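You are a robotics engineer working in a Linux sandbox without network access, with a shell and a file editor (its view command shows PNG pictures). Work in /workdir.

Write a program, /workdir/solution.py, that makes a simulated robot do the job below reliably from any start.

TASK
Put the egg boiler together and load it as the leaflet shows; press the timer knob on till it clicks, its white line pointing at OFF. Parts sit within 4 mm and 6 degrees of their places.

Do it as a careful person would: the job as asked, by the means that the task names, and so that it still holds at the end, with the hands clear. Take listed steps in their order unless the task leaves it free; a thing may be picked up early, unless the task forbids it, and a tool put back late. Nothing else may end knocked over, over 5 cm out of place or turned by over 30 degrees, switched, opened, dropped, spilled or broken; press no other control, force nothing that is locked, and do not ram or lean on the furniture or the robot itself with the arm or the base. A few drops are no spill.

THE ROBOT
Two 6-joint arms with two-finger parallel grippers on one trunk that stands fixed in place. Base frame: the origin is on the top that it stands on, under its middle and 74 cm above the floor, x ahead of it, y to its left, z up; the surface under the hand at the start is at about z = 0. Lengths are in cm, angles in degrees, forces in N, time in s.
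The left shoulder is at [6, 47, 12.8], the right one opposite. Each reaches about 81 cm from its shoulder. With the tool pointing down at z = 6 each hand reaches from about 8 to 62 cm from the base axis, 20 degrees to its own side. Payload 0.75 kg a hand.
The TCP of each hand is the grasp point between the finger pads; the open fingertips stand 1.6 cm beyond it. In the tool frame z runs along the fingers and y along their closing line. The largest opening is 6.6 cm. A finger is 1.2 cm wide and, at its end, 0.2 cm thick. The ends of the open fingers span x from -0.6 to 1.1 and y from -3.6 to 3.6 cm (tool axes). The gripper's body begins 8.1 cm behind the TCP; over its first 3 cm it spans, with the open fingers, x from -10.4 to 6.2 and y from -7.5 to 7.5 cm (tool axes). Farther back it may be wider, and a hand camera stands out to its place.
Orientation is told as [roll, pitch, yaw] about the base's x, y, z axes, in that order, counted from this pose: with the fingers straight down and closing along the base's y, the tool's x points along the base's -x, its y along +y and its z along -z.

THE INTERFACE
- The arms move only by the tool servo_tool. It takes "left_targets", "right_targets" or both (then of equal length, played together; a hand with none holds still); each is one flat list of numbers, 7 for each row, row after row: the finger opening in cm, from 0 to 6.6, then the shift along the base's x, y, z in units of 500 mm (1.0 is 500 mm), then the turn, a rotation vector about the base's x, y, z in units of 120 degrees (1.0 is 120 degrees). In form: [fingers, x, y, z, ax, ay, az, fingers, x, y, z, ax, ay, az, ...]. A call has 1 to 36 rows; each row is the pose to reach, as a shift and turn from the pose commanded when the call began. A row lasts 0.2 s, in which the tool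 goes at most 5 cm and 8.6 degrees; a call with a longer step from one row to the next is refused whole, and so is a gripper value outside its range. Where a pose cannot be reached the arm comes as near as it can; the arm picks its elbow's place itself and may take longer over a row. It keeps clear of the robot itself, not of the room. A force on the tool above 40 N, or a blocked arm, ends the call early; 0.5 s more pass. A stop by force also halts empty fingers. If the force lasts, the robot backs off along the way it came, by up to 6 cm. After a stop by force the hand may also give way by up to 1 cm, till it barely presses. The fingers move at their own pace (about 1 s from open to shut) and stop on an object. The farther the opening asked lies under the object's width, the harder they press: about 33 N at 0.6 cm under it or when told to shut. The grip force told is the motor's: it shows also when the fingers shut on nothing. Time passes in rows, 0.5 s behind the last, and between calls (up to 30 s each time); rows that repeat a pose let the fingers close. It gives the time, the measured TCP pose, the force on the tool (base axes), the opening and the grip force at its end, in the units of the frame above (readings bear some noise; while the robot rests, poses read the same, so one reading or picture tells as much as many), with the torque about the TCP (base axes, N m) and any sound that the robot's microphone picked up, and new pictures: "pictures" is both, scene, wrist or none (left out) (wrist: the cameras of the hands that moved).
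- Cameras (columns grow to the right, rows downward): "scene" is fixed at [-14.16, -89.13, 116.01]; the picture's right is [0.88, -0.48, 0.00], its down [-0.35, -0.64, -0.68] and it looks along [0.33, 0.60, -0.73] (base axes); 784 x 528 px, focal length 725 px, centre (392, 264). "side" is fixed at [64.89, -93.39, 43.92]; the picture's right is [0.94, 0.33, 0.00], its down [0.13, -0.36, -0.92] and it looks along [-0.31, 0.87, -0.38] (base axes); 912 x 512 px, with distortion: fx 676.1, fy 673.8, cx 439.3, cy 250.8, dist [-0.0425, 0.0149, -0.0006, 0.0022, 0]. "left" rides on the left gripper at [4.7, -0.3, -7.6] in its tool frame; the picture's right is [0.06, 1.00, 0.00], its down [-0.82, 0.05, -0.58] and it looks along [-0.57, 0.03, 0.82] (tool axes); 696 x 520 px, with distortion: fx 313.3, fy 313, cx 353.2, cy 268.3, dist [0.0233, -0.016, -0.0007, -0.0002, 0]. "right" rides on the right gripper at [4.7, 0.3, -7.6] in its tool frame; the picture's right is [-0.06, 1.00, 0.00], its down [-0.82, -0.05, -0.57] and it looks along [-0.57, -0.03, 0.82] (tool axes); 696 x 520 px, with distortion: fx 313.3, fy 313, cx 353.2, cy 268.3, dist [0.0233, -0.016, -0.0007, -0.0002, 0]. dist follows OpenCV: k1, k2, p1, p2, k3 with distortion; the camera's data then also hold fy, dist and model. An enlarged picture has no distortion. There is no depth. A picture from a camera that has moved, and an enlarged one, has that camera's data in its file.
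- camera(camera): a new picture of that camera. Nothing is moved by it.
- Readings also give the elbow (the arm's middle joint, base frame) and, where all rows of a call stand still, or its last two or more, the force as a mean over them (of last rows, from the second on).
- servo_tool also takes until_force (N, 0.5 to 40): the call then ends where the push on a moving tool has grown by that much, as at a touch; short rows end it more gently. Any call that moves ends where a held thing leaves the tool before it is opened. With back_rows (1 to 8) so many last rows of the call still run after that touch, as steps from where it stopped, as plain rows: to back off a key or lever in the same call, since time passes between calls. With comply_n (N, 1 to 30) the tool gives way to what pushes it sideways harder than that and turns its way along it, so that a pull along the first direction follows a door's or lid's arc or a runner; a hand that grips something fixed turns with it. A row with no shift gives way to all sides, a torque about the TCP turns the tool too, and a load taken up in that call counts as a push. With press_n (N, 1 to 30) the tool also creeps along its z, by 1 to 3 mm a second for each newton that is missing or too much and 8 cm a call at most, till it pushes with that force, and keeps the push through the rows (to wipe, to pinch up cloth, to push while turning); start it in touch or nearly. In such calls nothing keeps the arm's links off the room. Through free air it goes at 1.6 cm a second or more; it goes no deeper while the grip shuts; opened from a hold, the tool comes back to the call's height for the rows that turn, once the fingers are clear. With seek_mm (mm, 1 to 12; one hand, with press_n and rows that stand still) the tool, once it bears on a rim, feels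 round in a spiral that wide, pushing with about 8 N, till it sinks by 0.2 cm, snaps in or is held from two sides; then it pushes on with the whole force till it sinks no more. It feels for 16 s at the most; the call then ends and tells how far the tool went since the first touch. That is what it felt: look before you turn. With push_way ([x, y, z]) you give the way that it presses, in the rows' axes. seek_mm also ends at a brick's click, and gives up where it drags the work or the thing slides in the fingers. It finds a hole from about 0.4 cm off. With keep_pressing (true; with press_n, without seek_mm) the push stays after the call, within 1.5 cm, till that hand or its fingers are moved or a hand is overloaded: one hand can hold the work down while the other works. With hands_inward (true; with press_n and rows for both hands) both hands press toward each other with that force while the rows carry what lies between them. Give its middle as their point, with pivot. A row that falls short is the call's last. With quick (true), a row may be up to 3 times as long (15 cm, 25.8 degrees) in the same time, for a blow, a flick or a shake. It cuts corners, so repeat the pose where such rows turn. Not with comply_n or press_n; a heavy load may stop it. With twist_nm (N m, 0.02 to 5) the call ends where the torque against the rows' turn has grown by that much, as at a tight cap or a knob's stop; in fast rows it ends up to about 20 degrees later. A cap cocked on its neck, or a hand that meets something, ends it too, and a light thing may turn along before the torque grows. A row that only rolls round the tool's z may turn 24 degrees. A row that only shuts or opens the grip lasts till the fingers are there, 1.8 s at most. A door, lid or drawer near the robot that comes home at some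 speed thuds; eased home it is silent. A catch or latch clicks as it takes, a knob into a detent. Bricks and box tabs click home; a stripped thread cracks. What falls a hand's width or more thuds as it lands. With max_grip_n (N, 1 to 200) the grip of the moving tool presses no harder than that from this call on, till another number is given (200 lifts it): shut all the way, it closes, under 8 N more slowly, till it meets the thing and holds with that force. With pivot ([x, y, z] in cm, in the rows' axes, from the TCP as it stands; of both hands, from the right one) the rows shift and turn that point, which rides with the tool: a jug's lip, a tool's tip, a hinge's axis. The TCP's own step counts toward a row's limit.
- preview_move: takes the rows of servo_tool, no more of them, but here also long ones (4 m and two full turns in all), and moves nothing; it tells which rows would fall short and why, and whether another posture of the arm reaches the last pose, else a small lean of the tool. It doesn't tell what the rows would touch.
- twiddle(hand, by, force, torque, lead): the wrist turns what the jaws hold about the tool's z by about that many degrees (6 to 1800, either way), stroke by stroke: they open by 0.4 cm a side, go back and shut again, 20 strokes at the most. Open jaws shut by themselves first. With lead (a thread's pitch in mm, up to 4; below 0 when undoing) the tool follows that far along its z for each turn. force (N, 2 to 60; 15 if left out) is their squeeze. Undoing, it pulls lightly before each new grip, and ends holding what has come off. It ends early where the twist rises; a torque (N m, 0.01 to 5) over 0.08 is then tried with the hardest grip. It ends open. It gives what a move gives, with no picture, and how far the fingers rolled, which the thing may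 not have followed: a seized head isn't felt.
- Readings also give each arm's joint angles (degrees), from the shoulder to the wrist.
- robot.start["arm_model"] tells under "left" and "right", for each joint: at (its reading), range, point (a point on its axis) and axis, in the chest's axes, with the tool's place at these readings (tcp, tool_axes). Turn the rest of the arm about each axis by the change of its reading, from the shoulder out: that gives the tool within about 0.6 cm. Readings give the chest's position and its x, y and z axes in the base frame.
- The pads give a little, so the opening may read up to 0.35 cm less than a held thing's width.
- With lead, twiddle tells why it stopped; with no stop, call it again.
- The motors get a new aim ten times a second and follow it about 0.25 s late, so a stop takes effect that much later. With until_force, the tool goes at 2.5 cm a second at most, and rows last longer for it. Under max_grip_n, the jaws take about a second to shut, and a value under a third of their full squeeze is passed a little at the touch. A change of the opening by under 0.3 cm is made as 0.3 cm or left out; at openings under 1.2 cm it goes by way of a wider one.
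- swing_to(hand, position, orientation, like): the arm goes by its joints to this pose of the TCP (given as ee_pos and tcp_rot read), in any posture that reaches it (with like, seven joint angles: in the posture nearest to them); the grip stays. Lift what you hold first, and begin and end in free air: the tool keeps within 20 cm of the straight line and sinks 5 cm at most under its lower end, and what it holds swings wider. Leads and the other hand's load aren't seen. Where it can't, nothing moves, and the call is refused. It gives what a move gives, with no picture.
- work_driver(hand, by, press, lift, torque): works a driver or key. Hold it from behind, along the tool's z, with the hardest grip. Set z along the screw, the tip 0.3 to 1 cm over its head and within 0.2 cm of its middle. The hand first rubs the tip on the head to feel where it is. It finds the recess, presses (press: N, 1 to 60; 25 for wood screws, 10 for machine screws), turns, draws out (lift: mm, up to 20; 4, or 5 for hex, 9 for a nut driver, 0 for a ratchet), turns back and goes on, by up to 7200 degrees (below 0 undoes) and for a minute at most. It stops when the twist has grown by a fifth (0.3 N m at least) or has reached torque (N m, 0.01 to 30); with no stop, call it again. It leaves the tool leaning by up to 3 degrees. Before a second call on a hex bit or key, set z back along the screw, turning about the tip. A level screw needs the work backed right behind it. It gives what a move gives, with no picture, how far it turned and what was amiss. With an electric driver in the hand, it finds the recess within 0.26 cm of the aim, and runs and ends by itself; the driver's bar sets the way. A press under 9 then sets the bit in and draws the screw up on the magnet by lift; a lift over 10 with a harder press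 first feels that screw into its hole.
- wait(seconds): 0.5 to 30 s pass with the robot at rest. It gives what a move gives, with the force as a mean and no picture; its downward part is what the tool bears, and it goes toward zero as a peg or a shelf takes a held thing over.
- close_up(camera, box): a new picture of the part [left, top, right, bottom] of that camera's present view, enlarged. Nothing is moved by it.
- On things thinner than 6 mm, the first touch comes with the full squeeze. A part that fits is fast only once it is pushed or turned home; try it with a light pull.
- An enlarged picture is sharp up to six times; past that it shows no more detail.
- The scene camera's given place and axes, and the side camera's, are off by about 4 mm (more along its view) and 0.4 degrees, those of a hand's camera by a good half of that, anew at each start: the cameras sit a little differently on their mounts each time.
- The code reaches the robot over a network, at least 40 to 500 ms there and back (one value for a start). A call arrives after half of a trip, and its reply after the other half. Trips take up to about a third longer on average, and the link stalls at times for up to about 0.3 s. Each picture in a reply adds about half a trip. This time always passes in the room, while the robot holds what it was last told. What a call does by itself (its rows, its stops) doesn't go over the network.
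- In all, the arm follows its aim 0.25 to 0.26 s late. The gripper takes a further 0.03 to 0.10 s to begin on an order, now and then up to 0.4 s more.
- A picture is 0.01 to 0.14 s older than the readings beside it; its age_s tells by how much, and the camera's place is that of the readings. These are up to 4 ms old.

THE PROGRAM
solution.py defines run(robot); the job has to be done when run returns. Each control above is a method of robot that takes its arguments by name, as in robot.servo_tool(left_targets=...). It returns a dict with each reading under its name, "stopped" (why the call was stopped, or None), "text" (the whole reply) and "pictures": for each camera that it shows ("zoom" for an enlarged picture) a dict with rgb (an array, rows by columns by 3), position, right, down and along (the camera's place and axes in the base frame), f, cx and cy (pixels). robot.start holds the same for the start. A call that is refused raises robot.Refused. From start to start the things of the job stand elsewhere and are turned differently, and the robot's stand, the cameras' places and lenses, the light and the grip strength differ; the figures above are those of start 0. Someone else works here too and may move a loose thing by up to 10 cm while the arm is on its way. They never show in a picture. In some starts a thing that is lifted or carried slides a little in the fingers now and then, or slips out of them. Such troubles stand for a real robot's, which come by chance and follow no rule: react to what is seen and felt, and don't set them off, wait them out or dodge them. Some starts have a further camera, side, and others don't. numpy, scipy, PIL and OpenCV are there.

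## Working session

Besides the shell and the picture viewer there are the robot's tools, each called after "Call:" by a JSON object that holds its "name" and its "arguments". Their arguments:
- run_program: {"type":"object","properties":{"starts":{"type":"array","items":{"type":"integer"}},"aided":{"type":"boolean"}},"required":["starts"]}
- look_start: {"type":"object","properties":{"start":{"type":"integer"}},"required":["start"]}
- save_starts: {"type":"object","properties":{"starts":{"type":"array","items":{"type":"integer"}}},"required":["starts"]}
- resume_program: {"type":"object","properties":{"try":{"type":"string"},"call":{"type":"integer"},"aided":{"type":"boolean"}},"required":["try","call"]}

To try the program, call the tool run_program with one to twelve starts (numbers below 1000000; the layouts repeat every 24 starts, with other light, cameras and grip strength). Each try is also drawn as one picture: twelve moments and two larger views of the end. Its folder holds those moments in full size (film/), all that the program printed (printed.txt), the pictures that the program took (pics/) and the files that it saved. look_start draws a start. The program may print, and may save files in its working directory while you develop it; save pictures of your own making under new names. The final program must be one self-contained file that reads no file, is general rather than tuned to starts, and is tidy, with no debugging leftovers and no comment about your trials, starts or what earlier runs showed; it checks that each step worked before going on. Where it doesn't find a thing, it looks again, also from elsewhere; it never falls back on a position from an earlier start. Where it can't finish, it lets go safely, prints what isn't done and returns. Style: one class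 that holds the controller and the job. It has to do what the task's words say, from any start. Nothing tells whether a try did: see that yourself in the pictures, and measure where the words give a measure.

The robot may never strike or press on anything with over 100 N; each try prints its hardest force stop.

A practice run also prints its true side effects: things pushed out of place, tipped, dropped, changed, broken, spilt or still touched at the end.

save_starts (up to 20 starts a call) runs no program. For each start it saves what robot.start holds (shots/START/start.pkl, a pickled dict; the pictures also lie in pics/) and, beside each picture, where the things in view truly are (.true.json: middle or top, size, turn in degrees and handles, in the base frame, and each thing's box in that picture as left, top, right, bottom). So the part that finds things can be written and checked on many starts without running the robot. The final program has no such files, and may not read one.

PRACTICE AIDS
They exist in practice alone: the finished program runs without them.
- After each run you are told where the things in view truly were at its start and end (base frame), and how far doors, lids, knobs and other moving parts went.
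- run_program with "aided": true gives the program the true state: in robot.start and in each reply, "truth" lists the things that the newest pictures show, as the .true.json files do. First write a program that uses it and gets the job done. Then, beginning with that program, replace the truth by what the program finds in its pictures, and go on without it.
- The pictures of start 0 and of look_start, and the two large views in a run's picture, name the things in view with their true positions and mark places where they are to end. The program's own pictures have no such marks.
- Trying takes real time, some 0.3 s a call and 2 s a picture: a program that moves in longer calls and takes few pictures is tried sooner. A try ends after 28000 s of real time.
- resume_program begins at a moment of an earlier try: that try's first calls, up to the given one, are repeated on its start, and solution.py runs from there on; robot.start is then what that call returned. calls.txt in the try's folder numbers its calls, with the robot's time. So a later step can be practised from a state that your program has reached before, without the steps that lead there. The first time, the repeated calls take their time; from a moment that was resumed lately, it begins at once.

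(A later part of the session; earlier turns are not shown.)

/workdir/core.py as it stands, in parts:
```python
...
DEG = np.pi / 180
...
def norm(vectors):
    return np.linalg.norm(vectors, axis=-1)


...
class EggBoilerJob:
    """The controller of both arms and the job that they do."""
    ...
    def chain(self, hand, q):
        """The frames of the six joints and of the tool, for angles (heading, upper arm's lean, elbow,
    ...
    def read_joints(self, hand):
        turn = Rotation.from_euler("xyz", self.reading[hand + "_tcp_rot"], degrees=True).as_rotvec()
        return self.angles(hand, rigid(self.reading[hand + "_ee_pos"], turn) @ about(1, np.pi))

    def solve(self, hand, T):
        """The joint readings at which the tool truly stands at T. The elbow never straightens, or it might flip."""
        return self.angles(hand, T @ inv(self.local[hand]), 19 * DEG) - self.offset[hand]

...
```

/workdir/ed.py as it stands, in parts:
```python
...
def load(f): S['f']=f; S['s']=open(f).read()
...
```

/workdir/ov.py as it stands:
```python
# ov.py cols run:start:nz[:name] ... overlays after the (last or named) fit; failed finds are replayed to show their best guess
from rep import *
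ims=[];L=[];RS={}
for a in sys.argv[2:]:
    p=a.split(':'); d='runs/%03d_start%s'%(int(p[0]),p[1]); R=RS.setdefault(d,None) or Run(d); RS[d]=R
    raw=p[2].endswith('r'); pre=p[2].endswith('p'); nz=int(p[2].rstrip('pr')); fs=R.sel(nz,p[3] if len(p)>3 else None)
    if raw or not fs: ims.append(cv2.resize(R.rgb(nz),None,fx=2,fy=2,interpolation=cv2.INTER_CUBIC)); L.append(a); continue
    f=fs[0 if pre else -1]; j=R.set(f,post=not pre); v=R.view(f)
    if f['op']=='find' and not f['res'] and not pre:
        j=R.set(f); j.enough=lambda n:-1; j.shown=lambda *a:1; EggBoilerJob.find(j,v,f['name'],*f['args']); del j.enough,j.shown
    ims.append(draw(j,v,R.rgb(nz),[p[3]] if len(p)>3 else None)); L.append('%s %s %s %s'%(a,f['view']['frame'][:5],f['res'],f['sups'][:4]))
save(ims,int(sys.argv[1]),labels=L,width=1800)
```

```bash
cd /workdir; cat > /tmp/p2.py <<'E'
import pickle,glob,re,collections,sys,numpy as np
for a in sys.argv[1:]:
    d,lo,hi=a.split(':')
    r=pickle.load(open('runs/'+d+'/rec.pkl','rb')); print(d)
    C=r['calls']
    for i in range(int(lo),int(hi)):
        k,kw,x=C[i]
        if k!='servo_tool': continue
        h='left' if 'left_targets' in kw else 'right'; rows=np.reshape(kw[h+'_targets'],(-1,7))
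        t={t['name']:t for t in x.get('truth') or []}
        print(i,h[0],len(rows),'op',rows[-1,0],'d',(rows[-1,1:4]*50).round(2),'P',kw.get('press_n'),x[h+'_ee_pos'],x[h+'_tcp_rot'],'F',x[h+'_force'],x.get('heard') or '','STOP' if x['stopped'] else '',[ (t[n]['centre'],t[n]['yaw']) for n in('timer knob','egg boiler base') if n in t])
E
python3 /tmp/p2.py 023_start15:316:328 023_start41:84:93 023_start41:266:280 | cut -c1-230
```

```text
023_start15
316 l 6 op 0.0 d [ 1.85 -1.76 -1.66] P None [28.19, 0.62, 7.15] [1.0, -27.7, -42.9] F [-4.6, 9.4, -0.4]   [([28.1, 0.0, 4.0], -100.0), ([36.4, -0.3, 3.9], -92.0)]
317 l 2 op 0.0 d [ 0.22 -0.32  1.56] P None [28.34, 0.3, 7.58] [0.5, -28.3, -42.6] F [-0.4, -0.3, -3.7]   [([28.1, 0.0, 4.0], -100.0), ([36.4, -0.3, 3.9], -92.0)]
318 l 5 op 0.0 d [-0.12  0.45 -2.47] P None [28.46, 0.36, 6.78] [0.7, -28.7, -42.5] F [0.9, -1.3, 4.5]   [([28.1, 0.0, 4.0], -100.0), ([36.4, -0.3, 3.9], -92.0)]
319 l 13 op 0.0 d [0. 0. 0.] P 20 [28.72, -0.05, 6.66] [-0.1, -30.9, -42.1] F [-4.1, 7.2, 22.3]   [([28.1, -0.1, 4.0], -102.0), ([36.4, -0.3, 3.9], -92.0)]
320 l 13 op 0.0 d [0. 0. 0.] P 1 [28.59, 0.1, 6.75] [0.3, -29.7, -42.3] F [-0.3, 0.5, 5.1]   [([28.1, 0.0, 4.0], -100.0), ([36.4, -0.3, 3.9], -92.0)]
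321 l 13 op 0.0 d [0. 0. 0.] P 30 [29.12, -0.61, 6.68] [-1.1, -33.1, -41.7] F [0.2, 0.2, -0.3]  STOP [([28.1, -0.1, 4.1], -103.0), ([36.4, -0.3, 3.9], -92.0)]
322 l 13 op 0.0 d [0. 0. 0.] P 1 [29.15, -0.7, 6.69] [-1.4, -33.6, -41.6] F [0.4, -0.4, 4.2]   [([28.1, -0.1, 4.1], -106.0), ([36.4, -0.3, 3.9], -92.0)]
323 l 13 op 0.0 d [0. 0. 0.] P 30 [29.75, -2.35, 5.14] [-3.6, -38.8, -41.3] F [-4.2, 10.0, 32.9] snap  [([28.1, 0.0, 3.9], -122.0), ([36.4, -0.3, 3.9], -92.0)]
324 l 13 op 0.0 d [0. 0. 0.] P 1 [29.33, -1.59, 5.11] [-2.3, -35.7, -42.0] F [4.1, -6.8, 4.8]   [([27.8, 0.8, 3.9], -125.0), ([36.0, 0.0, 3.9], -96.0)]
325 l 8 op 0.0 d [-1.27  1.76  5.15] P None [27.89, 1.71, 7.5] [2.3, -25.2, -42.6] F [0.9, 1.7, -5.9]   [([27.4, 2.3, 3.9], -131.0), ([35.5, 0.6, 3.9], -102.0)]
326 l 6 op 0.0 d [ 0.79 -1.43  2.98] P None [28.34, -0.03, 10.39] [0.1, -29.2, -42.8] F [-0.9, -0.3, -5.6]   [([27.4, 2.3, 3.9], -131.0), ([35.5, 0.6, 3.9], -102.0)]
327 l 9 op 6.6 d [-3.26  7.6  13.35] P None [25.18, 7.19, 24.1] [-0.4, -15.4, -63.1] F [-0.8, -1.5, -5.0]   [([27.4, 2.3, 3.9], -131.0), ([35.5, 0.6, 3.9], -102.0)]
023_start41
84 r 5 op 0.0 d [ 0.23 -0.5  -1.26] P None [43.98, -1.03, 5.96] [2.0, 31.4, -52.0] F [-9.7, -8.4, 2.1]   [([44.0, -1.2, 4.0], 80.0), ([35.8, -0.2, 3.9], 83.0)]
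85 r 2 op 0.0 d [ 0.05 -0.09 -0.16] P None [44.03, -0.98, 5.95] [2.0, 31.4, -52.5] F [3.3, 2.5, 6.5]   [([44.0, -1.2, 4.0], 79.0), ([35.8, -0.2, 3.9], 83.0)]
86 r 13 op 0.0 d [0. 0. 0.] P 20 [44.06, -0.91, 5.86] [3.0, 32.6, -52.2] F [3.4, -0.2, 22.5]   [([44.0, -1.1, 4.0], 79.0), ([35.8, -0.2, 3.9], 83.0)]
87 r 13 op 0.0 d [0. 0. 0.] P 1 [44.02, -1.03, 5.96] [2.2, 31.9, -52.7] F [-13.0, -10.2, 5.3]   [([44.0, -1.2, 4.0], 79.0), ([35.8, -0.2, 3.9], 83.0)]
88 r 13 op 0.0 d [0. 0. 0.] P 30 [44.27, -0.66, 5.79] [4.5, 33.6, -51.5] F [5.9, -1.1, 34.5]   [([44.0, -1.1, 4.0], 78.0), ([35.8, -0.2, 3.9], 83.0)]
89 r 13 op 0.0 d [0. 0. 0.] P 1 [44.16, -0.81, 5.94] [2.9, 32.1, -52.5] F [-10.5, -7.5, 4.9]   [([43.9, -1.2, 4.0], 78.0), ([35.8, -0.2, 3.9], 83.0)]
90 r 13 op 0.0 d [0. 0. 0.] P 30 [44.32, -0.59, 5.82] [4.8, 33.7, -51.4] F [5.0, -1.2, 33.9]   [([44.0, -1.1, 4.1], 78.0), ([35.8, -0.2, 3.9], 83.0)]
91 r 13 op 0.0 d [0. 0. 0.] P 1 [44.18, -0.79, 5.95] [3.1, 32.2, -52.5] F [-9.9, -6.6, 4.3]   [([43.9, -1.2, 4.0], 79.0), ([35.8, -0.2, 3.9], 83.0)]
92 r 6 op 0.0 d [-0.32 -0.03  2.67] P None [44.02, -1.58, 7.17] [-0.4, 30.1, -53.7] F [-16.3, -14.3, -1.9]   [([44.0, -1.2, 4.0], 78.0), ([35.8, -0.2, 3.9], 83.0)]
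023_start41
266 r 7 op 3.5 d [ 1.66 -2.31  3.18] P None [45.52, -4.22, 5.93] [0.2, -40.4, 128.0] F [-2.0, -0.4, -5.9]   [([43.9, -1.3, 4.0], 34.0), ([35.8, -0.2, 3.9], 83.0)]
267 r 5 op 3.5 d [-0.12  0.86  1.32] P None [45.94, -3.83, 7.23] [-1.8, -40.6, 128.4] F [-2.1, -2.3, -4.9]   [([43.9, -1.3, 4.0], 34.0), ([35.8, -0.2, 3.9], 83.0)]
268 r 3 op 0.0 d [0. 0. 0.] P None [45.99, -3.76, 7.39] [-2.2, -40.6, 128.6] F [12.0, 6.8, -3.2]   [([43.9, -1.3, 4.0], 34.0), ([35.8, -0.2, 3.9], 83.0)]
269 r 6 op 0.0 d [-2.06  2.46 -0.55] P None [44.02, -1.24, 7.01] [-2.6, -40.4, 128.9] F [18.9, 14.5, -0.7]   [([43.9, -1.3, 4.0], 34.0), ([35.8, -0.2, 3.9], 83.0)]
270 r 5 op 0.0 d [ 0.36 -0.42 -2.17] P None [43.96, -1.23, 6.21] [-2.4, -40.6, 128.6] F [4.7, 3.0, 2.7]   [([43.9, -1.3, 4.0], 34.0), ([35.8, -0.2, 3.9], 83.0)]
271 r 13 op 0.0 d [0. 0. 0.] P 20 [44.18, -1.05, 6.05] [-5.0, -42.4, 130.4] F [0.4, -3.7, 20.7]   [([44.0, -1.2, 4.0], 34.0), ([35.8, -0.2, 3.9], 83.0)]
272 r 13 op 0.0 d [0. 0. 0.] P 1 [44.07, -1.19, 6.13] [-3.7, -41.5, 129.3] F [-14.4, -9.7, 3.0]   [([44.0, -1.3, 4.0], 34.0), ([35.8, -0.2, 3.9], 83.0)]
273 r 13 op 0.0 d [0. 0. 0.] P 30 [45.74, -0.77, 4.17] [-9.1, -43.1, 131.0] F [7.6, 3.3, 23.2] snap  [([44.0, -1.3, 3.9], 32.0), ([35.8, -0.2, 3.9], 83.0)]
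274 r 13 op 0.0 d [0. 0. 0.] P 1 [45.6, -1.57, 4.21] [-5.7, -41.9, 128.5] F [6.2, 3.7, 4.7]   [([43.8, -1.6, 3.9], 30.0), ([35.6, -0.4, 3.9], 81.0)]
275 r 8 op 0.0 d [-1.69  0.21  5.08] P None [42.42, -1.38, 6.49] [2.9, -39.4, 126.9] F [-2.9, -2.4, -4.6]   [([42.5, -3.3, 3.9], 22.0), ([34.5, -1.0, 3.9], 74.0)]
276 r 6 op 0.0 d [1.94 0.07 3.42] P None [44.15, -1.0, 9.7] [-3.6, -40.6, 129.8] F [-1.4, -0.7, -4.4]   [([42.5, -3.3, 3.9], 22.0), ([34.5, -1.0, 3.9], 74.0)]
277 r 16 op 6.6 d [-5.8  -5.78 13.63] P None [39.31, -6.57, 24.53] [-4.0, -17.2, 55.0] F [11.6, 12.3, 4.8]   [([42.5, -3.3, 3.9], 22.0), ([34.5, -1.0, 3.9], 74.0)]
```

```bash
cd /workdir; cat > /tmp/k.py <<'E'
import pickle,glob,numpy as np
from core import *
np.set_printoptions(suppress=True,precision=3,linewidth=170)
class R0: pass
for d in sorted(glob.glob('runs/023_start*')):
    r=pickle.load(open(d+'/rec.pkl','rb')); rb=R0(); rb.start=r['start']; j=EggBoilerJob(rb)
    def st(x,h):
        j.reading=x; q=j.read_joints(h); fr=j.chain(h,q); p=fr[-1][:3,3]
        J=np.transpose([np.r_[T[:3,a],np.cross(T[:3,a],p-T[:3,3])] for T,a in zip(fr,(2,1,1,2,1,2))])
        return q,J,J.T@np.r_[np.array(x[h+'_moment'])*100,x[h+'_force']]
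    prev=None; X=[];Y=[]
    for k,kw,x in r['calls']:
        if k!='servo_tool': continue
        h='left' if 'left_targets' in kw else 'right'; rows=np.reshape(kw[h+'_targets'],(-1,7))
        if prev is not None and not x['stopped'] and not prev['stopped'] and 'press_n' not in kw and 'max_grip_n' not in kw:
            q0,J0,t0=st(prev,h); q1,J1,t1=st(x,h)
            if norm(rows[-1,1:4]*50)<2 and norm(q1-q0)<3*DEG:
                dq=np.linalg.solve((J0+J1)/2,np.r_[rows[-1,4:]*120*DEG,rows[-1,1:4]*50])
                X.append(dq-(q1-q0)); Y.append(t1-t0)
        prev=x
    X=np.array(X)/DEG;Y=np.array(Y)
    K=(X*Y).sum(0)/(X*X).sum(0); cc=[np.corrcoef(X[:,i],Y[:,i])[0,1] for i in range(6)]
    print(d[5:],len(X),'K Ncm/deg',K.round(1),'corr',np.round(cc,2),'tau spread',np.percentile(np.abs(Y),90,axis=0).round()/2)
E
OMP_NUM_THREADS=1 python3 /tmp/k.py
```

```text
023_start0 57 K Ncm/deg [ -42.1 -115.3 -562.4   -9.8   76.5  -12.8] corr [-0.2  -0.42 -0.83 -0.09  0.1  -0.44] tau spread [ 54.  174.  276.   22.  184.5   9.5]
023_start15 161 K Ncm/deg [ -79.4  -83.5 -518.6   -9.5  -33.5  -20.2] corr [-0.41 -0.34 -0.71 -0.09 -0.04 -0.62] tau spread [ 53.  159.5 298.5  21.5 195.5  10.5]
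023_start16 91 K Ncm/deg [-114.9  -84.7 -582.4   -4.5  101.6  -19.8] corr [-0.47 -0.36 -0.83 -0.05  0.12 -0.67] tau spread [ 56.  169.  330.   18.5 219.5   9.5]
023_start18 111 K Ncm/deg [ -89.2  -65.4 -498.5   10.8  173.8  -22.5] corr [-0.4  -0.24 -0.78  0.08  0.22 -0.69] tau spread [ 55.5 167.5 320.5  25.5 201.   11. ]
023_start21 74 K Ncm/deg [-132.9   -9.2 -637.6  -12.3  298.7  -24.1] corr [-0.63 -0.03 -0.87 -0.11  0.28 -0.66] tau spread [ 65.5 173.  366.5  18.5 274.    9.5]
023_start27 108 K Ncm/deg [-139.5  -45.5 -481.5   -2.6  -15.5  -20.7] corr [-0.51 -0.16 -0.69 -0.02 -0.02 -0.67] tau spread [ 57.  180.5 372.5  19.5 240.5  11. ]
023_start29 95 K Ncm/deg [ -91.8  -44.3 -479.6  -47.5   66.9  -20.1] corr [-0.45 -0.15 -0.71 -0.37  0.09 -0.65] tau spread [ 50.5 160.  319.5  18.  229.    9.5]
023_start30 112 K Ncm/deg [ -94.5   -5.7 -467.     5.2   69.3  -29.3] corr [-0.55  0.02 -0.67  0.03  0.09 -0.76] tau spread [ 49.  152.5 331.   20.  264.   12. ]
023_start32 80 K Ncm/deg [-125.7  -61.2 -492.8   -3.5  173.9  -25.7] corr [-0.38 -0.24 -0.76 -0.02  0.19 -0.73] tau spread [ 71.  164.  307.5  27.  185.   11.5]
023_start34 25 K Ncm/deg [ -35.9 -118.9 -575.5   27.2 -153.5  -19.1] corr [-0.25 -0.33 -0.78  0.18 -0.18 -0.66] tau spread [ 37.5 226.5 339.   30.5 203.    8.5]
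023_start41 77 K Ncm/deg [-146.5    8.4 -473.7  -26.3  150.8  -23. ] corr [-0.26 -0.03 -0.71 -0.14  0.12 -0.73] tau spread [178.  196.  345.5  42.5 290.   11. ]
023_start9 10 K Ncm/deg [-171.4 -146.8 -587.2  -17.5 -195.3    5.1] corr [-0.85 -0.73 -0.83 -0.31 -0.41  0.17] tau spread [ 55.  123.5 230.   24.  116.5   6.5]
```

```bash
cd /workdir; grep -E "ROUTE|TRUE|PRESS" runs/023_start41/printed.txt | cut -c1-210 | sed -e 's/in hand: shift.*| //' | head -50
```

```text
[49 z32] ROUTE knob right z [ 0.43 -0.37 -0.82] y [-0.65 -0.76 -0.  ]  [ 50.54 -20.     1.95]
[62 z37]   knob in base [10.94 -0.46  5.89] turn [ 0.   -0.02 -1.82] TRUE [10.81 -0.39  6.7 ] tilt 1 yaw -1.0
[65 z39]   knob in base [10.88 -0.16  4.87] turn [-0.04  0.86  0.05] TRUE [10.77 -0.09  5.7 ] tilt 1 yaw 0.0
[73 z39] PRESS 6 False [9.3, 5.8, 9.5]
[75 z41]   knob in base [10.95 -0.    3.1 ] turn [ 1.27 -0.07 -0.07] TRUE [10.76  0.01  4.  ] tilt 0 yaw 0.0
[88 z41] PRESS 20 False [3.4, -0.2, 22.5]
[90 z41] PRESS 30 False [5.9, -1.1, 34.5]
[92 z41] PRESS 30 False [5.0, -1.2, 33.9]
[97 z43]   placed: knob in base [10.94 -0.05  3.15] turn [ 1.86 -1.05 -3.16] misfit inf TRUE [10.76  0.01  4.  ] tilt 0 yaw -5.0
[97 z43] ROUTE knob right z [-0.33  0.63 -0.7 ] y [0.87 0.5  0.04]  [43.85 -1.52  4.06]
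[111 z48]   knob in base [10.93 -0.06  6.17] turn [ 0.33  0.07 -0.08] TRUE [10.76  0.01  7.  ] tilt 1 yaw 0.0
[114 z50]   knob in base [11.04 -0.08  5.06] turn [ 1.01 -0.77 -0.09] TRUE [10.77 -0.09  5.9 ] tilt 1 yaw 0.0
[122 z50] PRESS 6 False [-2.9, -4.3, 8.9]
[124 z52]   knob in base [10.93  0.03  3.12] turn [ 1.19 -0.44  0.41] TRUE [10.76  0.01  4.  ] tilt 1 yaw 0.0
[136 z52] PRESS 20 False [3.6, 4.1, 19.6]
[138 z52] PRESS 30 False [1.8, -0.3, 32.5]
[140 z52] PRESS 30 False [-7.3, -6.7, 31.6]
[145 z54]   placed: knob in base [10.88 -0.03  3.14] turn [ 1.11  0.15 45.9 ] misfit inf TRUE [10.66 -0.01  4.  ] tilt 0 yaw 47.0
[145 z54] ROUTE knob right z [ 0.17  0.01 -0.99] y [0.02 1.   0.02] stop [43.81 -1.42  4.07]
[157 z59]   knob in base [-17.3   -5.93   3.6 ] turn [  1.34  -0.87 126.95] TRUE [-17.48  -6.28   4.5 ] tilt 4 yaw 129.0
[160 z61]   knob in base [-17.43  -6.3    2.12] turn [  0.35   0.49 127.33] TRUE [-17.55  -6.59   3.  ] tilt 2 yaw 129.0
[164 z63]   knob in base [-17.31  -6.13   0.13] turn [ -0.29   0.24 127.14] TRUE [-17.46  -6.48   1.  ] tilt 3 yaw 129.0
[173 z65]   placed: knob in base [-17.69  -6.34  -0.03] turn [ -1.05  -0.31 127.13] misfit inf TRUE [-17.57  -6.39   0.9 ] tilt 0 yaw 130.0
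[173 z65] ROUTE knob right z [-0.15 -0.47 -0.87] y [-0.94  0.34 -0.02]  [14.66 -4.06  0.84]
[185 z70]   knob in base [10.92 -0.17  6.07] turn [-0.32 -0.1   0.08] TRUE [10.77 -0.09  6.9 ] tilt 0 yaw 1.0
[188 z72]   knob in base [10.92 -0.07  5.25] turn [ 0.03 -0.48 -0.18] TRUE [10.76  0.01  6.1 ] tilt 0 yaw 0.0
[194 z72] PRESS 6 False [4.4, 1.7, 9.8]
[196 z74]   knob in base [10.95  0.    3.7 ] turn [ 1.46 -0.09  0.14] TRUE [10.76  0.01  4.6 ] tilt 0 yaw 0.0
[199 z76]   knob in base [10.98 -0.24  5.06] turn [-1.14  0.75 -0.35] TRUE [10.88 -0.18  5.9 ] tilt 2 yaw 0.0
[204 z76] PRESS 6 False [3.3, 1.8, 10.6]
[206 z78]   knob in base [10.93  0.    3.12] turn [ 1.75  0.03 -0.02] TRUE [10.76  0.01  4.  ] tilt 0 yaw 0.0
[220 z78] PRESS 20 False [3.3, -0.8, 21.6]
[222 z78] PRESS 30 False [-0.5, -6.2, 32.9]
[224 z78] PRESS 30 False [4.1, -0.2, 32.4]
[229 z80]   placed: knob in base [10.93 -0.02  3.13] turn [ 2.34 -1.29 -3.94] misfit inf TRUE [10.76  0.01  4.  ] tilt 0 yaw -8.0
[229 z80] ROUTE knob right z [-0.32  0.65 -0.69] y [-0.88 -0.48 -0.04]  [43.83 -1.42  4.05]
[242 z85]   knob in base [10.89  0.08  6.25] turn [ 0.81 -1.31 -0.87] TRUE [10.76  0.01  7.1 ] tilt 1 yaw -4.0
[245 z87]   knob in base [10.71  0.08  5.24] turn [ 0.33  0.14 -0.79] TRUE [10.66 -0.01  6.  ] tilt 1 yaw -3.0
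[249 z87] PRESS 6 False [2.3, -0.6, 10.6]
[251 z89]   knob in base [11.05  0.18  3.91] turn [ 1.61  0.05 -1.48] TRUE [10.95  0.13  4.8 ] tilt 1 yaw -2.0
[254 z91]   knob in base [10.97 -0.25  4.88] turn [-0.96 -0.21  0.7 ] TRUE [10.9  -0.28  5.7 ] tilt 2 yaw -1.0
[259 z91] PRESS 6 False [0.5, -2.7, 8.2]
[261 z93]   knob in base [10.65  0.38  3.16] turn [ 1.85  0.36 -0.37] TRUE [10.76  0.01  4.  ] tilt 1 yaw -1.0
[273 z93] PRESS 20 False [0.4, -3.7, 20.7]
[275 z93] PRESS 30 True [7.6, 3.3, 23.2]
[280 z95]   placed: knob in base [10.94  0.02  2.83] turn [ -0.23   0.04 -52.18] misfit 8.70 TRUE [10.82 -0.01  3.9 ] tilt 0 yaw -52.0
[280 z95] ROUTE knob right z [ 0.07 -0.03 -1.  ] y [-0.31 -0.95  0.  ] stop [42.4  -3.45  3.76]
[300 z102]   placed: knob in base [10.92 -0.07  3.  ] turn [ -0.59  -0.51 -51.72] misfit 8.62 TRUE [10.82 -0.01  3.9 ] tilt 0 yaw -52.0
[300 z102] ROUTE knob right z [-0.15  0.16 -0.98] y [ 0.74  0.67 -0.01] stop [42.36 -3.52  3.93]
[318 z109]   placed: knob in base [10.92 -0.05  3.  ] turn [ -0.35  -0.28 -51.23] misfit 8.54 TRUE [10.82 -0.01  3.9 ] tilt 0 yaw -51.0
```

```bash
cd /workdir; grep -vE "track|find " runs/023_start16/printed.txt | sed -n '/INSTALL cup call/,$p' | cut -c1-200 | sed -e 's/in hand: shift/ih/' | grep -vE "travel" | head -90
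```

```text
[402 z154] INSTALL cup call 402 clock 794.7
[402 z154] MOVE cup 2
[402 z154] ROUTE cup 2 left z [ 0.54 -0.19 -0.82] y [0.34 0.94 0.  ]  [50.27 10.52  2.57]
[408 z155] glide (0.25,) [2.5  0.27 0.28 0.18] left [-0.05  0.16 -0.12] [-0.24  0.6   0.01] F [9.8, -9.0, -2.8]
[412 z156] glide () [1.84 0.19 0.12 0.1 ] left [-0.08 -0.02 -0.09] [-0.07  0.11 -0.06] F [5.6, -7.4, -4.0]
[413 z156] fingers (0, 12) 5.49 9.6
[414 z156] glide (1,) [1.8  0.18] left [ 0.1  -0.09  0.17] [-0.06 -0.19 -0.07] F [-1.2, -0.2, -6.8]
[415 z157]   ih [ 0.14  0.02 -0.  ] turn [-0.03  0.21 -0.26] | cup 2 in base [-10.99 -15.37   3.63] turn [ 0.57 -0.29]
[418 z159]   ih [0.15 0.   0.01] turn [-0.27  0.48  0.29] | cup 2 in base [ 0.11  4.44 15.82] turn [0.35 0.18] TRUE [ 0.15  4.32 17.2 ] tilt 1 yaw -51.0
[419 z159] glide (0.3, 1, 0.6) [0.85] left [-0.2  -0.05  0.47] [-0.4   0.16  0.33] F [11.9, -19.3, 3.6]
[421 z161]   ih [0.15 0.01 0.03] turn [-0.34  1.01  1.59] | cup 2 in base [-0.27  3.92 14.14] turn [0.8  1.17] TRUE [-0.24  3.91 15.5 ] tilt 1 yaw -50.0
[422 z161] glide (0.1, 5, 0.6) [0.47 0.07] left [-0.05  0.04  0.02] [-0.35  0.36  0.4 ] F [12.8, -17.9, 2.0]
[423 z161] glide (0, 1, 0.6) [0.74] left [ 0.01 -0.07  0.03] [ 0.51 -0.03  0.14] F [10.9, -17.6, 1.6]
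[425 z163]   ih [0.14 0.03 0.04] turn [0.03 1.36 1.64] | cup 2 in base [-0.03  4.   12.27] turn [-0.34 -0.24] TRUE [ 0.06  4.02 13.7 ] tilt 1 yaw -49.0
[425 z163] glide (0.15, 2, 0.6) [0.07] left [-0.05 -0.08  0.02] [ 0.31 -0.43  0.45] F [10.9, -17.6, 1.6]
[426 z163] fingers (6.6,) 6.58 0.0
[427 z163] glide (1, 2) [3.05 0.24] left [-0.12 -0.18 -0.13] [-0.5   0.19 -0.02] F [9.9, -16.5, 2.7]
[430 z165]   placed: cup 2 in base [ 0.05  4.08 12.21] turn [ 0.27 -0.17] misfit 0.21 TRUE [ 0.06  4.02 13.6 ] tilt 0 yaw -49.0
[430 z165] MOVE cup 1
[430 z165] ROUTE cup 1 left z [ 0.23 -0.19 -0.96] y [0.64 0.77 0.  ]  [43.76 16.07  2.49]
[433 z166] glide (0.25,) [2.45 0.16] left [ 0.14 -0.02  0.13] [-0.28 -0.13  0.18] F [-6.0, 5.2, 1.6]
[435 z167] glide () [1.53 0.08] left [-0.01 -0.07  0.08] [ 0.29 -0.13 -0.41] F [-0.2, -0.1, 3.8]
[436 z167] fingers (0, 12) 5.46 9.9
[437 z167] glide (1,) [1.8  0.13] left [0.09 0.   0.14] [ 0.1  -0.2  -0.02] F [-0.8, 1.3, -6.1]
[438 z168]   ih [-0.43  0.01 -0.26] turn [-0.14 -0.75  0.4 ] | cup 1 in base [ -4.4  -20.53   3.67] turn [ 0.27 -0.5 ]
[441 z170]   ih [-0.43 -0.   -0.24] turn [-0.6  -0.96  0.38] | cup 1 in base [-0.03 -4.07 15.67] turn [ 0.42 -0.35] TRUE [ 0.04 -4.09 17.  ] tilt 0 yaw -30.0
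[442 z170] glide (0.3, 1, 0.6) [0.67] left [-0.12 -0.17  0.3 ] [-0.31 -0.08 -0.29] F [2.8, -2.8, 4.7]
[444 z172]   ih [-0.43 -0.   -0.23] turn [-0.83 -0.97  0.17] | cup 1 in base [-0.15 -4.33 14.26] turn [0.01 0.29] TRUE [-0.15 -4.3  15.6 ] tilt 1 yaw -30.0
[446 z172] glide (0.1, 5, 0.6) [0.47 0.15 0.05] left [-0.03  0.01  0.08] [-0.11  0.07  0.01] F [9.7, -13.7, 4.8]
[447 z172] glide (0, 1, 0.6) [0.7] left [-0.01  0.01 -0.09] [ 0.07  0.14 -0.2 ] F [11.4, -15.2, 5.1]
[449 z174]   ih [-0.44  0.   -0.24] turn [-0.57 -0.58 -0.01] | cup 1 in base [-0.07 -4.11 12.39] turn [-0.38  0.09] TRUE [-0.06 -4.09 13.8 ] tilt 1 yaw -31.0
[449 z174] glide (0.15, 2, 0.6) [0.08] left [-0.03  0.05 -0.1 ] [-0.13 -0.34 -0.39] F [11.4, -15.2, 5.1]
[450 z174] fingers (6.6,) 6.58 0.0
[451 z174] glide (1, 2) [2.56 0.31] left [-0.01 -0.09  0.5 ] [-0.26 -0.24  0.11] F [-0.6, 0.0, -6.2]
[454 z176]   placed: cup 1 in base [-0.3  -4.36 12.25] turn [0.18 0.76] misfit 0.98 TRUE [-0.25 -4.3  13.6 ] tilt 0 yaw -33.0
[454 z176]   placed: cup 2 in base [ 0.06  3.94 12.22] turn [ 0.28 -0.23] misfit 0.49 TRUE [ 0.06  3.92 13.6 ] tilt 0 yaw -51.0
[454 z176] MOVE cup 1
[454 z176] ROUTE cup 1 right z [ 0.16  0.26 -0.95] y [-0.85  0.53  0.  ]  [39.1  -0.05 14.07]
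[457 z177]   placed: cup 1 in base [-0.28 -4.31 12.16] turn [0.18 1.09]
[458 z177] glide (0.25,) [2.19 0.12] left [-0.09 -0.08  0.  ] [ 0.02 -0.14 -0.1 ] F [1.4, 0.5, 4.2]
[459 z178]   placed: cup 1 in base [-0.27 -4.32 12.2 ] turn [0.17 1.2 ]
[460 z178] glide () [1.53 0.1 ] left [-0.04  0.04  0.14] [ 0.29 -0.23  0.08] F [0.9, -1.8, 7.7]
[461 z178] fingers (0, 12) 5.49 9.5
[462 z178] FOLLOW False ['stopped in row 4 (right hand): the held thing left the tool; the commanded pose is now the measured one']
Trying again: the right arm was stopped: stopped in row 4 (right hand): the held thing left the tool; the commanded pose is now the measured one.
[462 z178] RECOVER cup 1
[463 z178] glide (1, 1) [1.8] left [0.05 0.06 0.12] [ 0.49 -0.34  0.18] F [-12.2, -14.9, -6.3]
[466 z178] glide (0.2, 2, 0.6) [1.57 0.76] left [-0.   -0.06 -1.23] [-1.44  0.93  0.19] F [-2.4, -3.6, 7.8]
[467 z178] fingers (6.6,) 6.58 0.0
[468 z178] FOLLOW False []
[469 z178] glide (1, 2) [2.59 1.05] left [-0.04 -0.04 -1.  ] [-0.76  0.47  0.11] F [-0.3, 0.0, -5.1]
[469 z178] LOCATE cup 1
[474 z182]   placed: cup 1 in base [-0.14 -4.05 12.17] turn [-0.08  0.4 ] misfit 0.55 TRUE [-0.06 -4.09 13.6 ] tilt 0 yaw -42.0
[474 z182]   placed: cup 2 in base [ 0.06  3.95 12.22] turn [ 0.28 -0.24] misfit 0.45 TRUE [ 0.56  4.03 14.3 ] tilt 16 yaw -53.0
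[477 z184]   placed: cup 1 in base [-0.13 -4.08 12.18] turn [0.09 0.02] misfit 0.51 TRUE [-0.06 -4.09 13.6 ] tilt 0 yaw -42.0
[477 z184]   placed: cup 2 in base [ 0.06  3.92 12.22] turn [ 0.28 -0.24] misfit 0.52 TRUE [ 0.56  4.03 14.3 ] tilt 16 yaw -53.0
[480 z186]   placed: cup 1 in base [-0.13 -4.06 12.17] turn [ 0.17 -0.13] misfit 0.51 TRUE [-0.06 -4.09 13.6 ] tilt 0 yaw -42.0
[480 z186]   placed: cup 2 in base [ 0.13  3.97 12.23] turn [0.88 1.65] misfit 0.48 TRUE [ 0.56  4.03 14.3 ] tilt 16 yaw -53.0
[480 z186] DONE cup 1 in base [-0.13 -4.06 12.17] turn [ 0.17 -0.13] misfit 0.51 TRUE [-0.06 -4.09 13.6 ] tilt 0 yaw -42.0
[480 z186] DONE cup 2 in base [ 0.13  3.97 12.23] turn [0.88 1.65] misfit 0.48 TRUE [ 0.56  4.03 14.3 ] tilt 16 yaw -53.0
[480 z186] INSTALL lid call 480 clock 936.8
[480 z186] MOVE lid
[480 z186] ROUTE lid right z [ 0.27 -0.   -0.96] y [ 0.  1. -0.]  [ 54.06 -40.72   5.11]
[483 z187] glide (0.25,) [2.04 0.15] left [-0.1  -0.12  0.01] [-0.07 -0.05 -0.35] F [-0.3, 0.3, 3.8]
[485 z188] glide () [1.57 0.1 ] left [-0.03 -0.01  0.15] [-0.1  -0.14 -0.15] F [0.9, 1.1, 4.0]
[486 z188] fingers (0, 200) 2.83 33.7
[487 z188] glide (1,) [1.8  0.43] left [0.17 0.15 0.5 ] [ 0.17 -0.69  0.28] F [0.0, 1.0, -7.3]
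[488 z189]   ih [-0.12 -0.   -0.14] turn [0.13 0.43 0.04] | lid in base [-15.92  36.19   3.28] turn [-6.32 -0.42]
[491 z191]   ih [-0.13  0.   -0.1 ] turn [ 0.8  -0.03  1.  ] | lid in base [-0.18 -0.2  18.79] turn [ 0.33 -0.06] TRUE [-0.09 -0.19 22.8 ] tilt 0 yaw 10.0
[492 z191] glide (0.3, 1, 0.6) [2.11] left [-0.01  0.05  0.09] [-0.16  0.01  0.01] F [9.8, 14.2, 4.4]
[494 z193]   ih [-0.13  0.   -0.1 ] turn [0.61 0.05 0.41] | lid in base [ 0.03  0.09 15.22] turn [0.07 0.02] TRUE [-0.01  0.11 19.3 ] tilt 0 yaw 12.0
[497 z193] glide (0.1, 5, 0.6) [0.55 0.22 0.2  0.08] left [0.01 0.01 0.07] [-0.12 -0.35  0.5 ] F [-8.1, -11.1, -6.5]
[498 z193] glide (0, 1, 0.6) [0.65] left [-0.01 -0.08 -0.04] [-0.2  -0.04 -0.16] F [9.7, 13.1, 3.7]
[500 z195]   ih [-0.13  0.01 -0.1 ] turn [0.81 0.06 0.48] | lid in base [ 0.1  -0.15 13.24] turn [0.06 0.1 ] TRUE [ 0.1  -0.08 17.2 ] tilt 0 yaw 11.0
[502 z195] glide (0.15, 2, 0.6) [0.22 0.16] left [ 0.02  0.06 -0.06] [-0.09  0.2  -0.35] F [-6.7, -8.0, -2.9]
[503 z195] fingers (5,) 4.94 0.0
[504 z195] glide (1, 2) [2.66 0.19] left [-0.04  0.12 -0.25] [-0.28 -0.31  0.29] F [4.4, 4.8, -0.7]
[507 z197]   placed: lid in base [ 0.    0.12 13.13] turn [-0.17  0.17] misfit 0.45 TRUE [-0.01  0.11 17.2 ] tilt 0 yaw 11.0
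[507 z197] DONE lid in base [ 0.    0.12 13.13] turn [-0.17  0.17] misfit 0.45 TRUE [-0.01  0.11 17.2 ] tilt 0 yaw 11.0
The egg boiler is put together and loaded.
offsets {'left': array([ 0.08,  0.14, -0.48, -0.4 ,  0.09, -0.24]), 'right': array([ 0.92,  0.63, -0.66, -3.09,  0.4 ,  1.03])}
real 1629 s {'servo_tool': 1021, 'close_up': 317}
                                                                                                                                                                                                        
```

```bash
cd /workdir; sed -n '/fingers right/,/INSTALL knob/p' runs/022_start9/printed.txt | grep -E "track|find|fingers" | cut -c1-130 | head -12; grep offsets runs/022_start9/printed.txt;  grep -h offsets runs/02[23]*/printed.txt | tr -s ' ' | cut -c1-130; python3 ov.py 2 23:9:22p:base 23:9:22:base >/dev/null 2>&1; python3 /tmp/p2.py 023_start16:459:469 | cut -c1-150; python3 - <<'E'
import pickle
C=pickle.load(open('/workdir/runs/023_start16/rec.pkl','rb'))['calls']
for i in range(460,469): print(i,C[i][2].get('right_gripper_width'),C[i][2].get('right_finger_force'),[(t['centre'],t['tilt']) for t in C[i][2].get('truth') or [] if 'poach' in t['name']])
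E
```

```text
[32 z21] fingers right True 0.77 [ 0.02 -0.    0.23] [-0.01 -0.04  0.01]
[33 z22] track right22 base True [0.41] err [ 2.3   0.87 -0.  ] tilt 0.0/0 yaw 0.7
[33 z22] track right22 cup 1 True [0.64] err [ 1.37  0.68 -0.09] tilt 0.2/0
[33 z22] track right22 cup 2 True [0.5] err [ 1.46  0.61 -0.11] tilt 0.5/0
[33 z22] find right22 cup rack False [0.15, 0.29, 0.13, 0.35] 
[33 z22] find right22 knob True [0.9, None, 0.0, 0.0] err [ 0.79 -0.95  0.05] tilt 0.1/0 yaw 93.6
[34 z23] find right23 knob True [0.88, 0.86] err [ 0.45 -0.64  0.91] tilt 0.3/0 yaw 1.1
[36 z24] track right24 base True [0.47] err [ 1.21  0.15 -0.02] tilt 0.1/0 yaw -0.3
[36 z24] track right24 knob True [0.84] err [ 0.33 -0.6   1.15] tilt 0.1/0 yaw 0.7
[36 z24] track right24 cup 1 True [0.75] err [ 1.43  0.67 -0.09] tilt 0.2/0
[36 z24] track right24 cup 2 True [0.82] err [ 1.57  0.7  -0.11] tilt 0.5/0
[36 z24] find right24 cup rack True [0.9, 0.13, 0.12, 0.18] err [ 0.44 -0.33  0.78] tilt 0.0/0 yaw -2.1
offsets {'left': array([-1.37,  0.66, -1.08,  3.05, -2.21,  1.84]), 'right': array([-0.33,  0.24, -0.62, -0.79,  0.11,  0.34])}
offsets {'left': array([ 0.57, -0.04, -0.04, -0.67, 0.14, -1.45]), 'right': array([-0.95, -0.39, 0.2 , 2.57, -0.53, -4.25])}
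offsets {'left': array([-0.14, -0.02, 0.19, 2. , 0.6 , -1.08]), 'right': array([-0.1 , -0.05, -0.57, 1.58, -0.41, 1.47])}
offsets {'left': array([ 1.16, 0.09, -0.06, -1.44, 0.64, 1.1 ]), 'right': array([-0.93, 0.05, 0.01, 3.12, -1.23, -1.6 ])}
offsets {'left': array([ 1.44, -0.02, 0.11, -3.73, -0.45, 1.4 ]), 'right': array([-1.12, -0.45, -0.17, 2.56, -0.04, -0.22])}
offsets {'left': array([ 0.05, 0.1 , -0.17, 0.52, 2.61, -2.95]), 'right': array([-1.13, -0.27, 0.19, 2.9 , 2.14, -3.03])}
offsets {'left': array([-0.05, -0.08, 0.08, -0.33, 0.43, -5.52]), 'right': array([-1.1 , 0.21, -0.54, 1.93, 2.51, 3.26])}
offsets {'left': array([ 1.15, -0.22, 0.13, -2.76, 1.55, -1.11]), 'right': array([-0.99, -0.12, -0.13, 2.1 , 1.73, -0.7 ])}
offsets {'left': array([-0.26, 0.1 , -0.25, 3.94, 1.72, 0.34]), 'right': array([ 0.09, 0.05, -0.37, 2.26, -2.71, 3.31])}
offsets {'left': array([-1.87, 0.53, -0.33, 4.77, 0.39, 0.42]), 'right': array([ 1.56, 0.31, 0.01, -3.94, -0.04, 0.9 ])}
offsets {'left': array([-0.19, 0.07, -0.3 , -0.38, -0.15, -0.45]), 'right': array([ 0.22, -0.2 , 0.02, -1.54, 0.95, -1.96])}
offsets {'left': array([-0.96, 0.16, -0.08, 2.34, 0.17, -0.67]), 'right': array([-0.19, 0.22, -0.59, -0.37, 2.26, 0.67])}
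offsets {'left': array([-1.37, 0.66, -1.08, 3.05, -2.21, 1.84]), 'right': array([-0.33, 0.24, -0.62, -0.79, 0.11, 0.34])}
offsets {'left': array([ 0.51, -0.18, 0.13, -0.69, 0.06, -1.56]), 'right': array([-0.94, -0.33, 0.03, 2.65, -0.38, -4.31])}
offsets {'left': array([ 0.58, 0.11, -0.31, -0.49, -0.61, 1.77]), 'right': array([ 1.07, 0.44, -0.7 , -2.18, -2.75, 1.39])}
offsets {'left': array([ 0.08, 0.14, -0.48, -0.4 , 0.09, -0.24]), 'right': array([ 0.92, 0.63, -0.66, -3.09, 0.4 , 1.03])}
offsets {'left': array([-0.15, -0.46, -0.19, -1.72, -1.32, -0.72]), 'right': array([-1.12, -0.41, 0.27, 0.39, 1.92, 2.61])}
offsets {'left': array([ 0.13, 0.23, -0.24, 0.3 , 2.1 , 2.62]), 'right': array([ 0.8 , 0.38, -0.94, -1.45, 1.54, 2.9 ])}
offsets {'left': array([ 0.87, -0.4 , 0.19, -0.99, 1.1 , -0.77]), 'right': array([ 1.44, 0.16, -0.48, -2.61, -1.05, -2.14])}
offsets {'left': array([-1.6 , 0.57, -0.27, 4.21, -0.72, 2.19]), 'right': array([ 0.45, 0.26, -0.45, -1.38, 0.02, -0.21])}
offsets {'left': array([-0.14, 0.08, -0.27, -0.45, -0.13, -0.31]), 'right': array([ 0.28, -0.14, -0.06, -1.59, 1. , -1.84])}
offsets {'left': array([ 1.15, -0.01, -0.37, -2.54, -0.24, 0.93]), 'right': array([-0.82, -0.13, -0.05, 1.68, -0.92, 1.19])}
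offsets {'left': array([ 1.08, 0.1 , -0.15, -1.31, 0.96, 0.89]), 'right': array([-0.89, -0.02, 0. , 3.15, -1.13, -1.67])}
offsets {'left': array([ 0.08, -0.39, 0.24, -0.36, 0.31, -5.26]), 'right': array([-1.36, -0.1 , -0.31, 1.99, 2.32, 2.87])}
offsets {'left': array([ 0.28, 0.6 , -1.7 , 3.38, -1.31, 1.63]), 'right': array([ 0.9 , -0.33, -1.26, -1.2 , -0.05, 1.09])}
023_start16
459 r 5 op 6.6 d [ 0.35  0.63 -2.72] P None [38.91, -0.24, 15.61] [3.3, -18.2, 56.9] F [0.9, -1.8, 7.7]   [([27.7, -3.9, 3.9], -88.0), ([36.0, -4.2, 3
460 r 3 op 0.0 d [0. 0. 0.] P None [38.92, -0.18, 15.6] [3.2, -18.4, 56.7] F [0.8, -0.1, 9.2]   [([27.7, -3.9, 3.9], -88.0), ([36.0, -4.2, 3.9], -92.0
461 r 6 op 0.0 d [0.13 0.1  3.15] P None [38.79, -0.01, 17.07] [3.5, -17.8, 57.1] F [8.1, 10.8, 5.8]  STOP [([27.7, -3.9, 3.9], -88.0), ([36.0, -4.2, 
462 r 6 op 0.0 d [0.01 0.08 2.54] P None [38.72, -0.04, 19.96] [3.5, -17.2, 57.3] F [-12.2, -14.9, -6.3]   [([27.7, -3.9, 3.9], -88.0), ([36.0, -4.2, 
463 r 3 op 0.0 d [ 0.34 -0.42 -0.48] P None [38.99, -0.07, 18.42] [2.9, -18.3, 57.1] F [11.2, 16.7, 3.7]   [([27.7, -3.9, 3.9], -88.0), ([36.0, -4.2, 
464 r 8 op 0.0 d [-0.03 -0.01 -2.63] P None [38.89, -0.1, 17.08] [3.1, -19.8, 56.9] F [7.0, 11.6, 7.8]   [([27.7, -3.9, 3.9], -88.0), ([36.0, -4.2, 3.
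465 r 6 op 0.0 d [-0.03 -0.04 -1.55] P None [38.9, -0.09, 17.05] [3.2, -20.1, 56.5] F [-2.4, -3.6, 7.8]   [([27.7, -3.9, 3.9], -88.0), ([36.0, -4.2, 3
466 r 3 op 6.6 d [0. 0. 0.] P None [38.83, -0.23, 15.81] [3.2, -18.5, 56.5] F [0.3, 1.0, 3.1]   [([27.7, -3.9, 3.9], -88.0), ([36.0, -4.2, 3.9], -92.0
467 r 7 op 6.6 d [-0.86 -1.23  4.22] P None [37.92, -1.5, 17.98] [3.4, -16.4, 56.6] F [0.5, 0.9, -5.2]   [([27.7, -3.9, 3.9], -88.0), ([36.0, -4.2, 3.
468 r 5 op 6.6 d [0.15 0.2  2.57] P None [38.18, -1.22, 20.61] [3.2, -19.4, 56.7] F [-0.3, 0.0, -5.1]   [([27.7, -3.9, 3.9], -88.0), ([36.0, -4.2, 3.9
460 5.49 9.5 [([39.0, 0.0, 13.6], 0), ([38.3, -8.1, 13.6], 0)]
461 5.38 10.0 [([38.6, -0.2, 13.6], 0), ([37.8, -8.3, 14.3], 16)]
462 5.38 10.0 [([38.5, -0.2, 16.5], 0), ([37.8, -8.3, 14.3], 16)]
463 5.38 9.8 [([38.8, -0.2, 15.0], 1), ([37.8, -8.3, 14.3], 16)]
464 5.38 9.8 [([38.7, -0.2, 13.6], 0), ([37.8, -8.3, 14.3], 16)]
465 5.38 10.4 [([38.7, -0.2, 13.6], 0), ([37.8, -8.3, 14.3], 16)]
466 6.58 0.0 [([38.7, -0.2, 13.6], 0), ([37.8, -8.3, 14.3], 16)]
467 6.58 0.0 [([38.7, -0.2, 13.6], 0), ([37.8, -8.3, 14.3], 16)]
468 6.58 0.1 [([38.7, -0.2, 13.6], 0), ([37.8, -8.3, 14.3], 16)]
```

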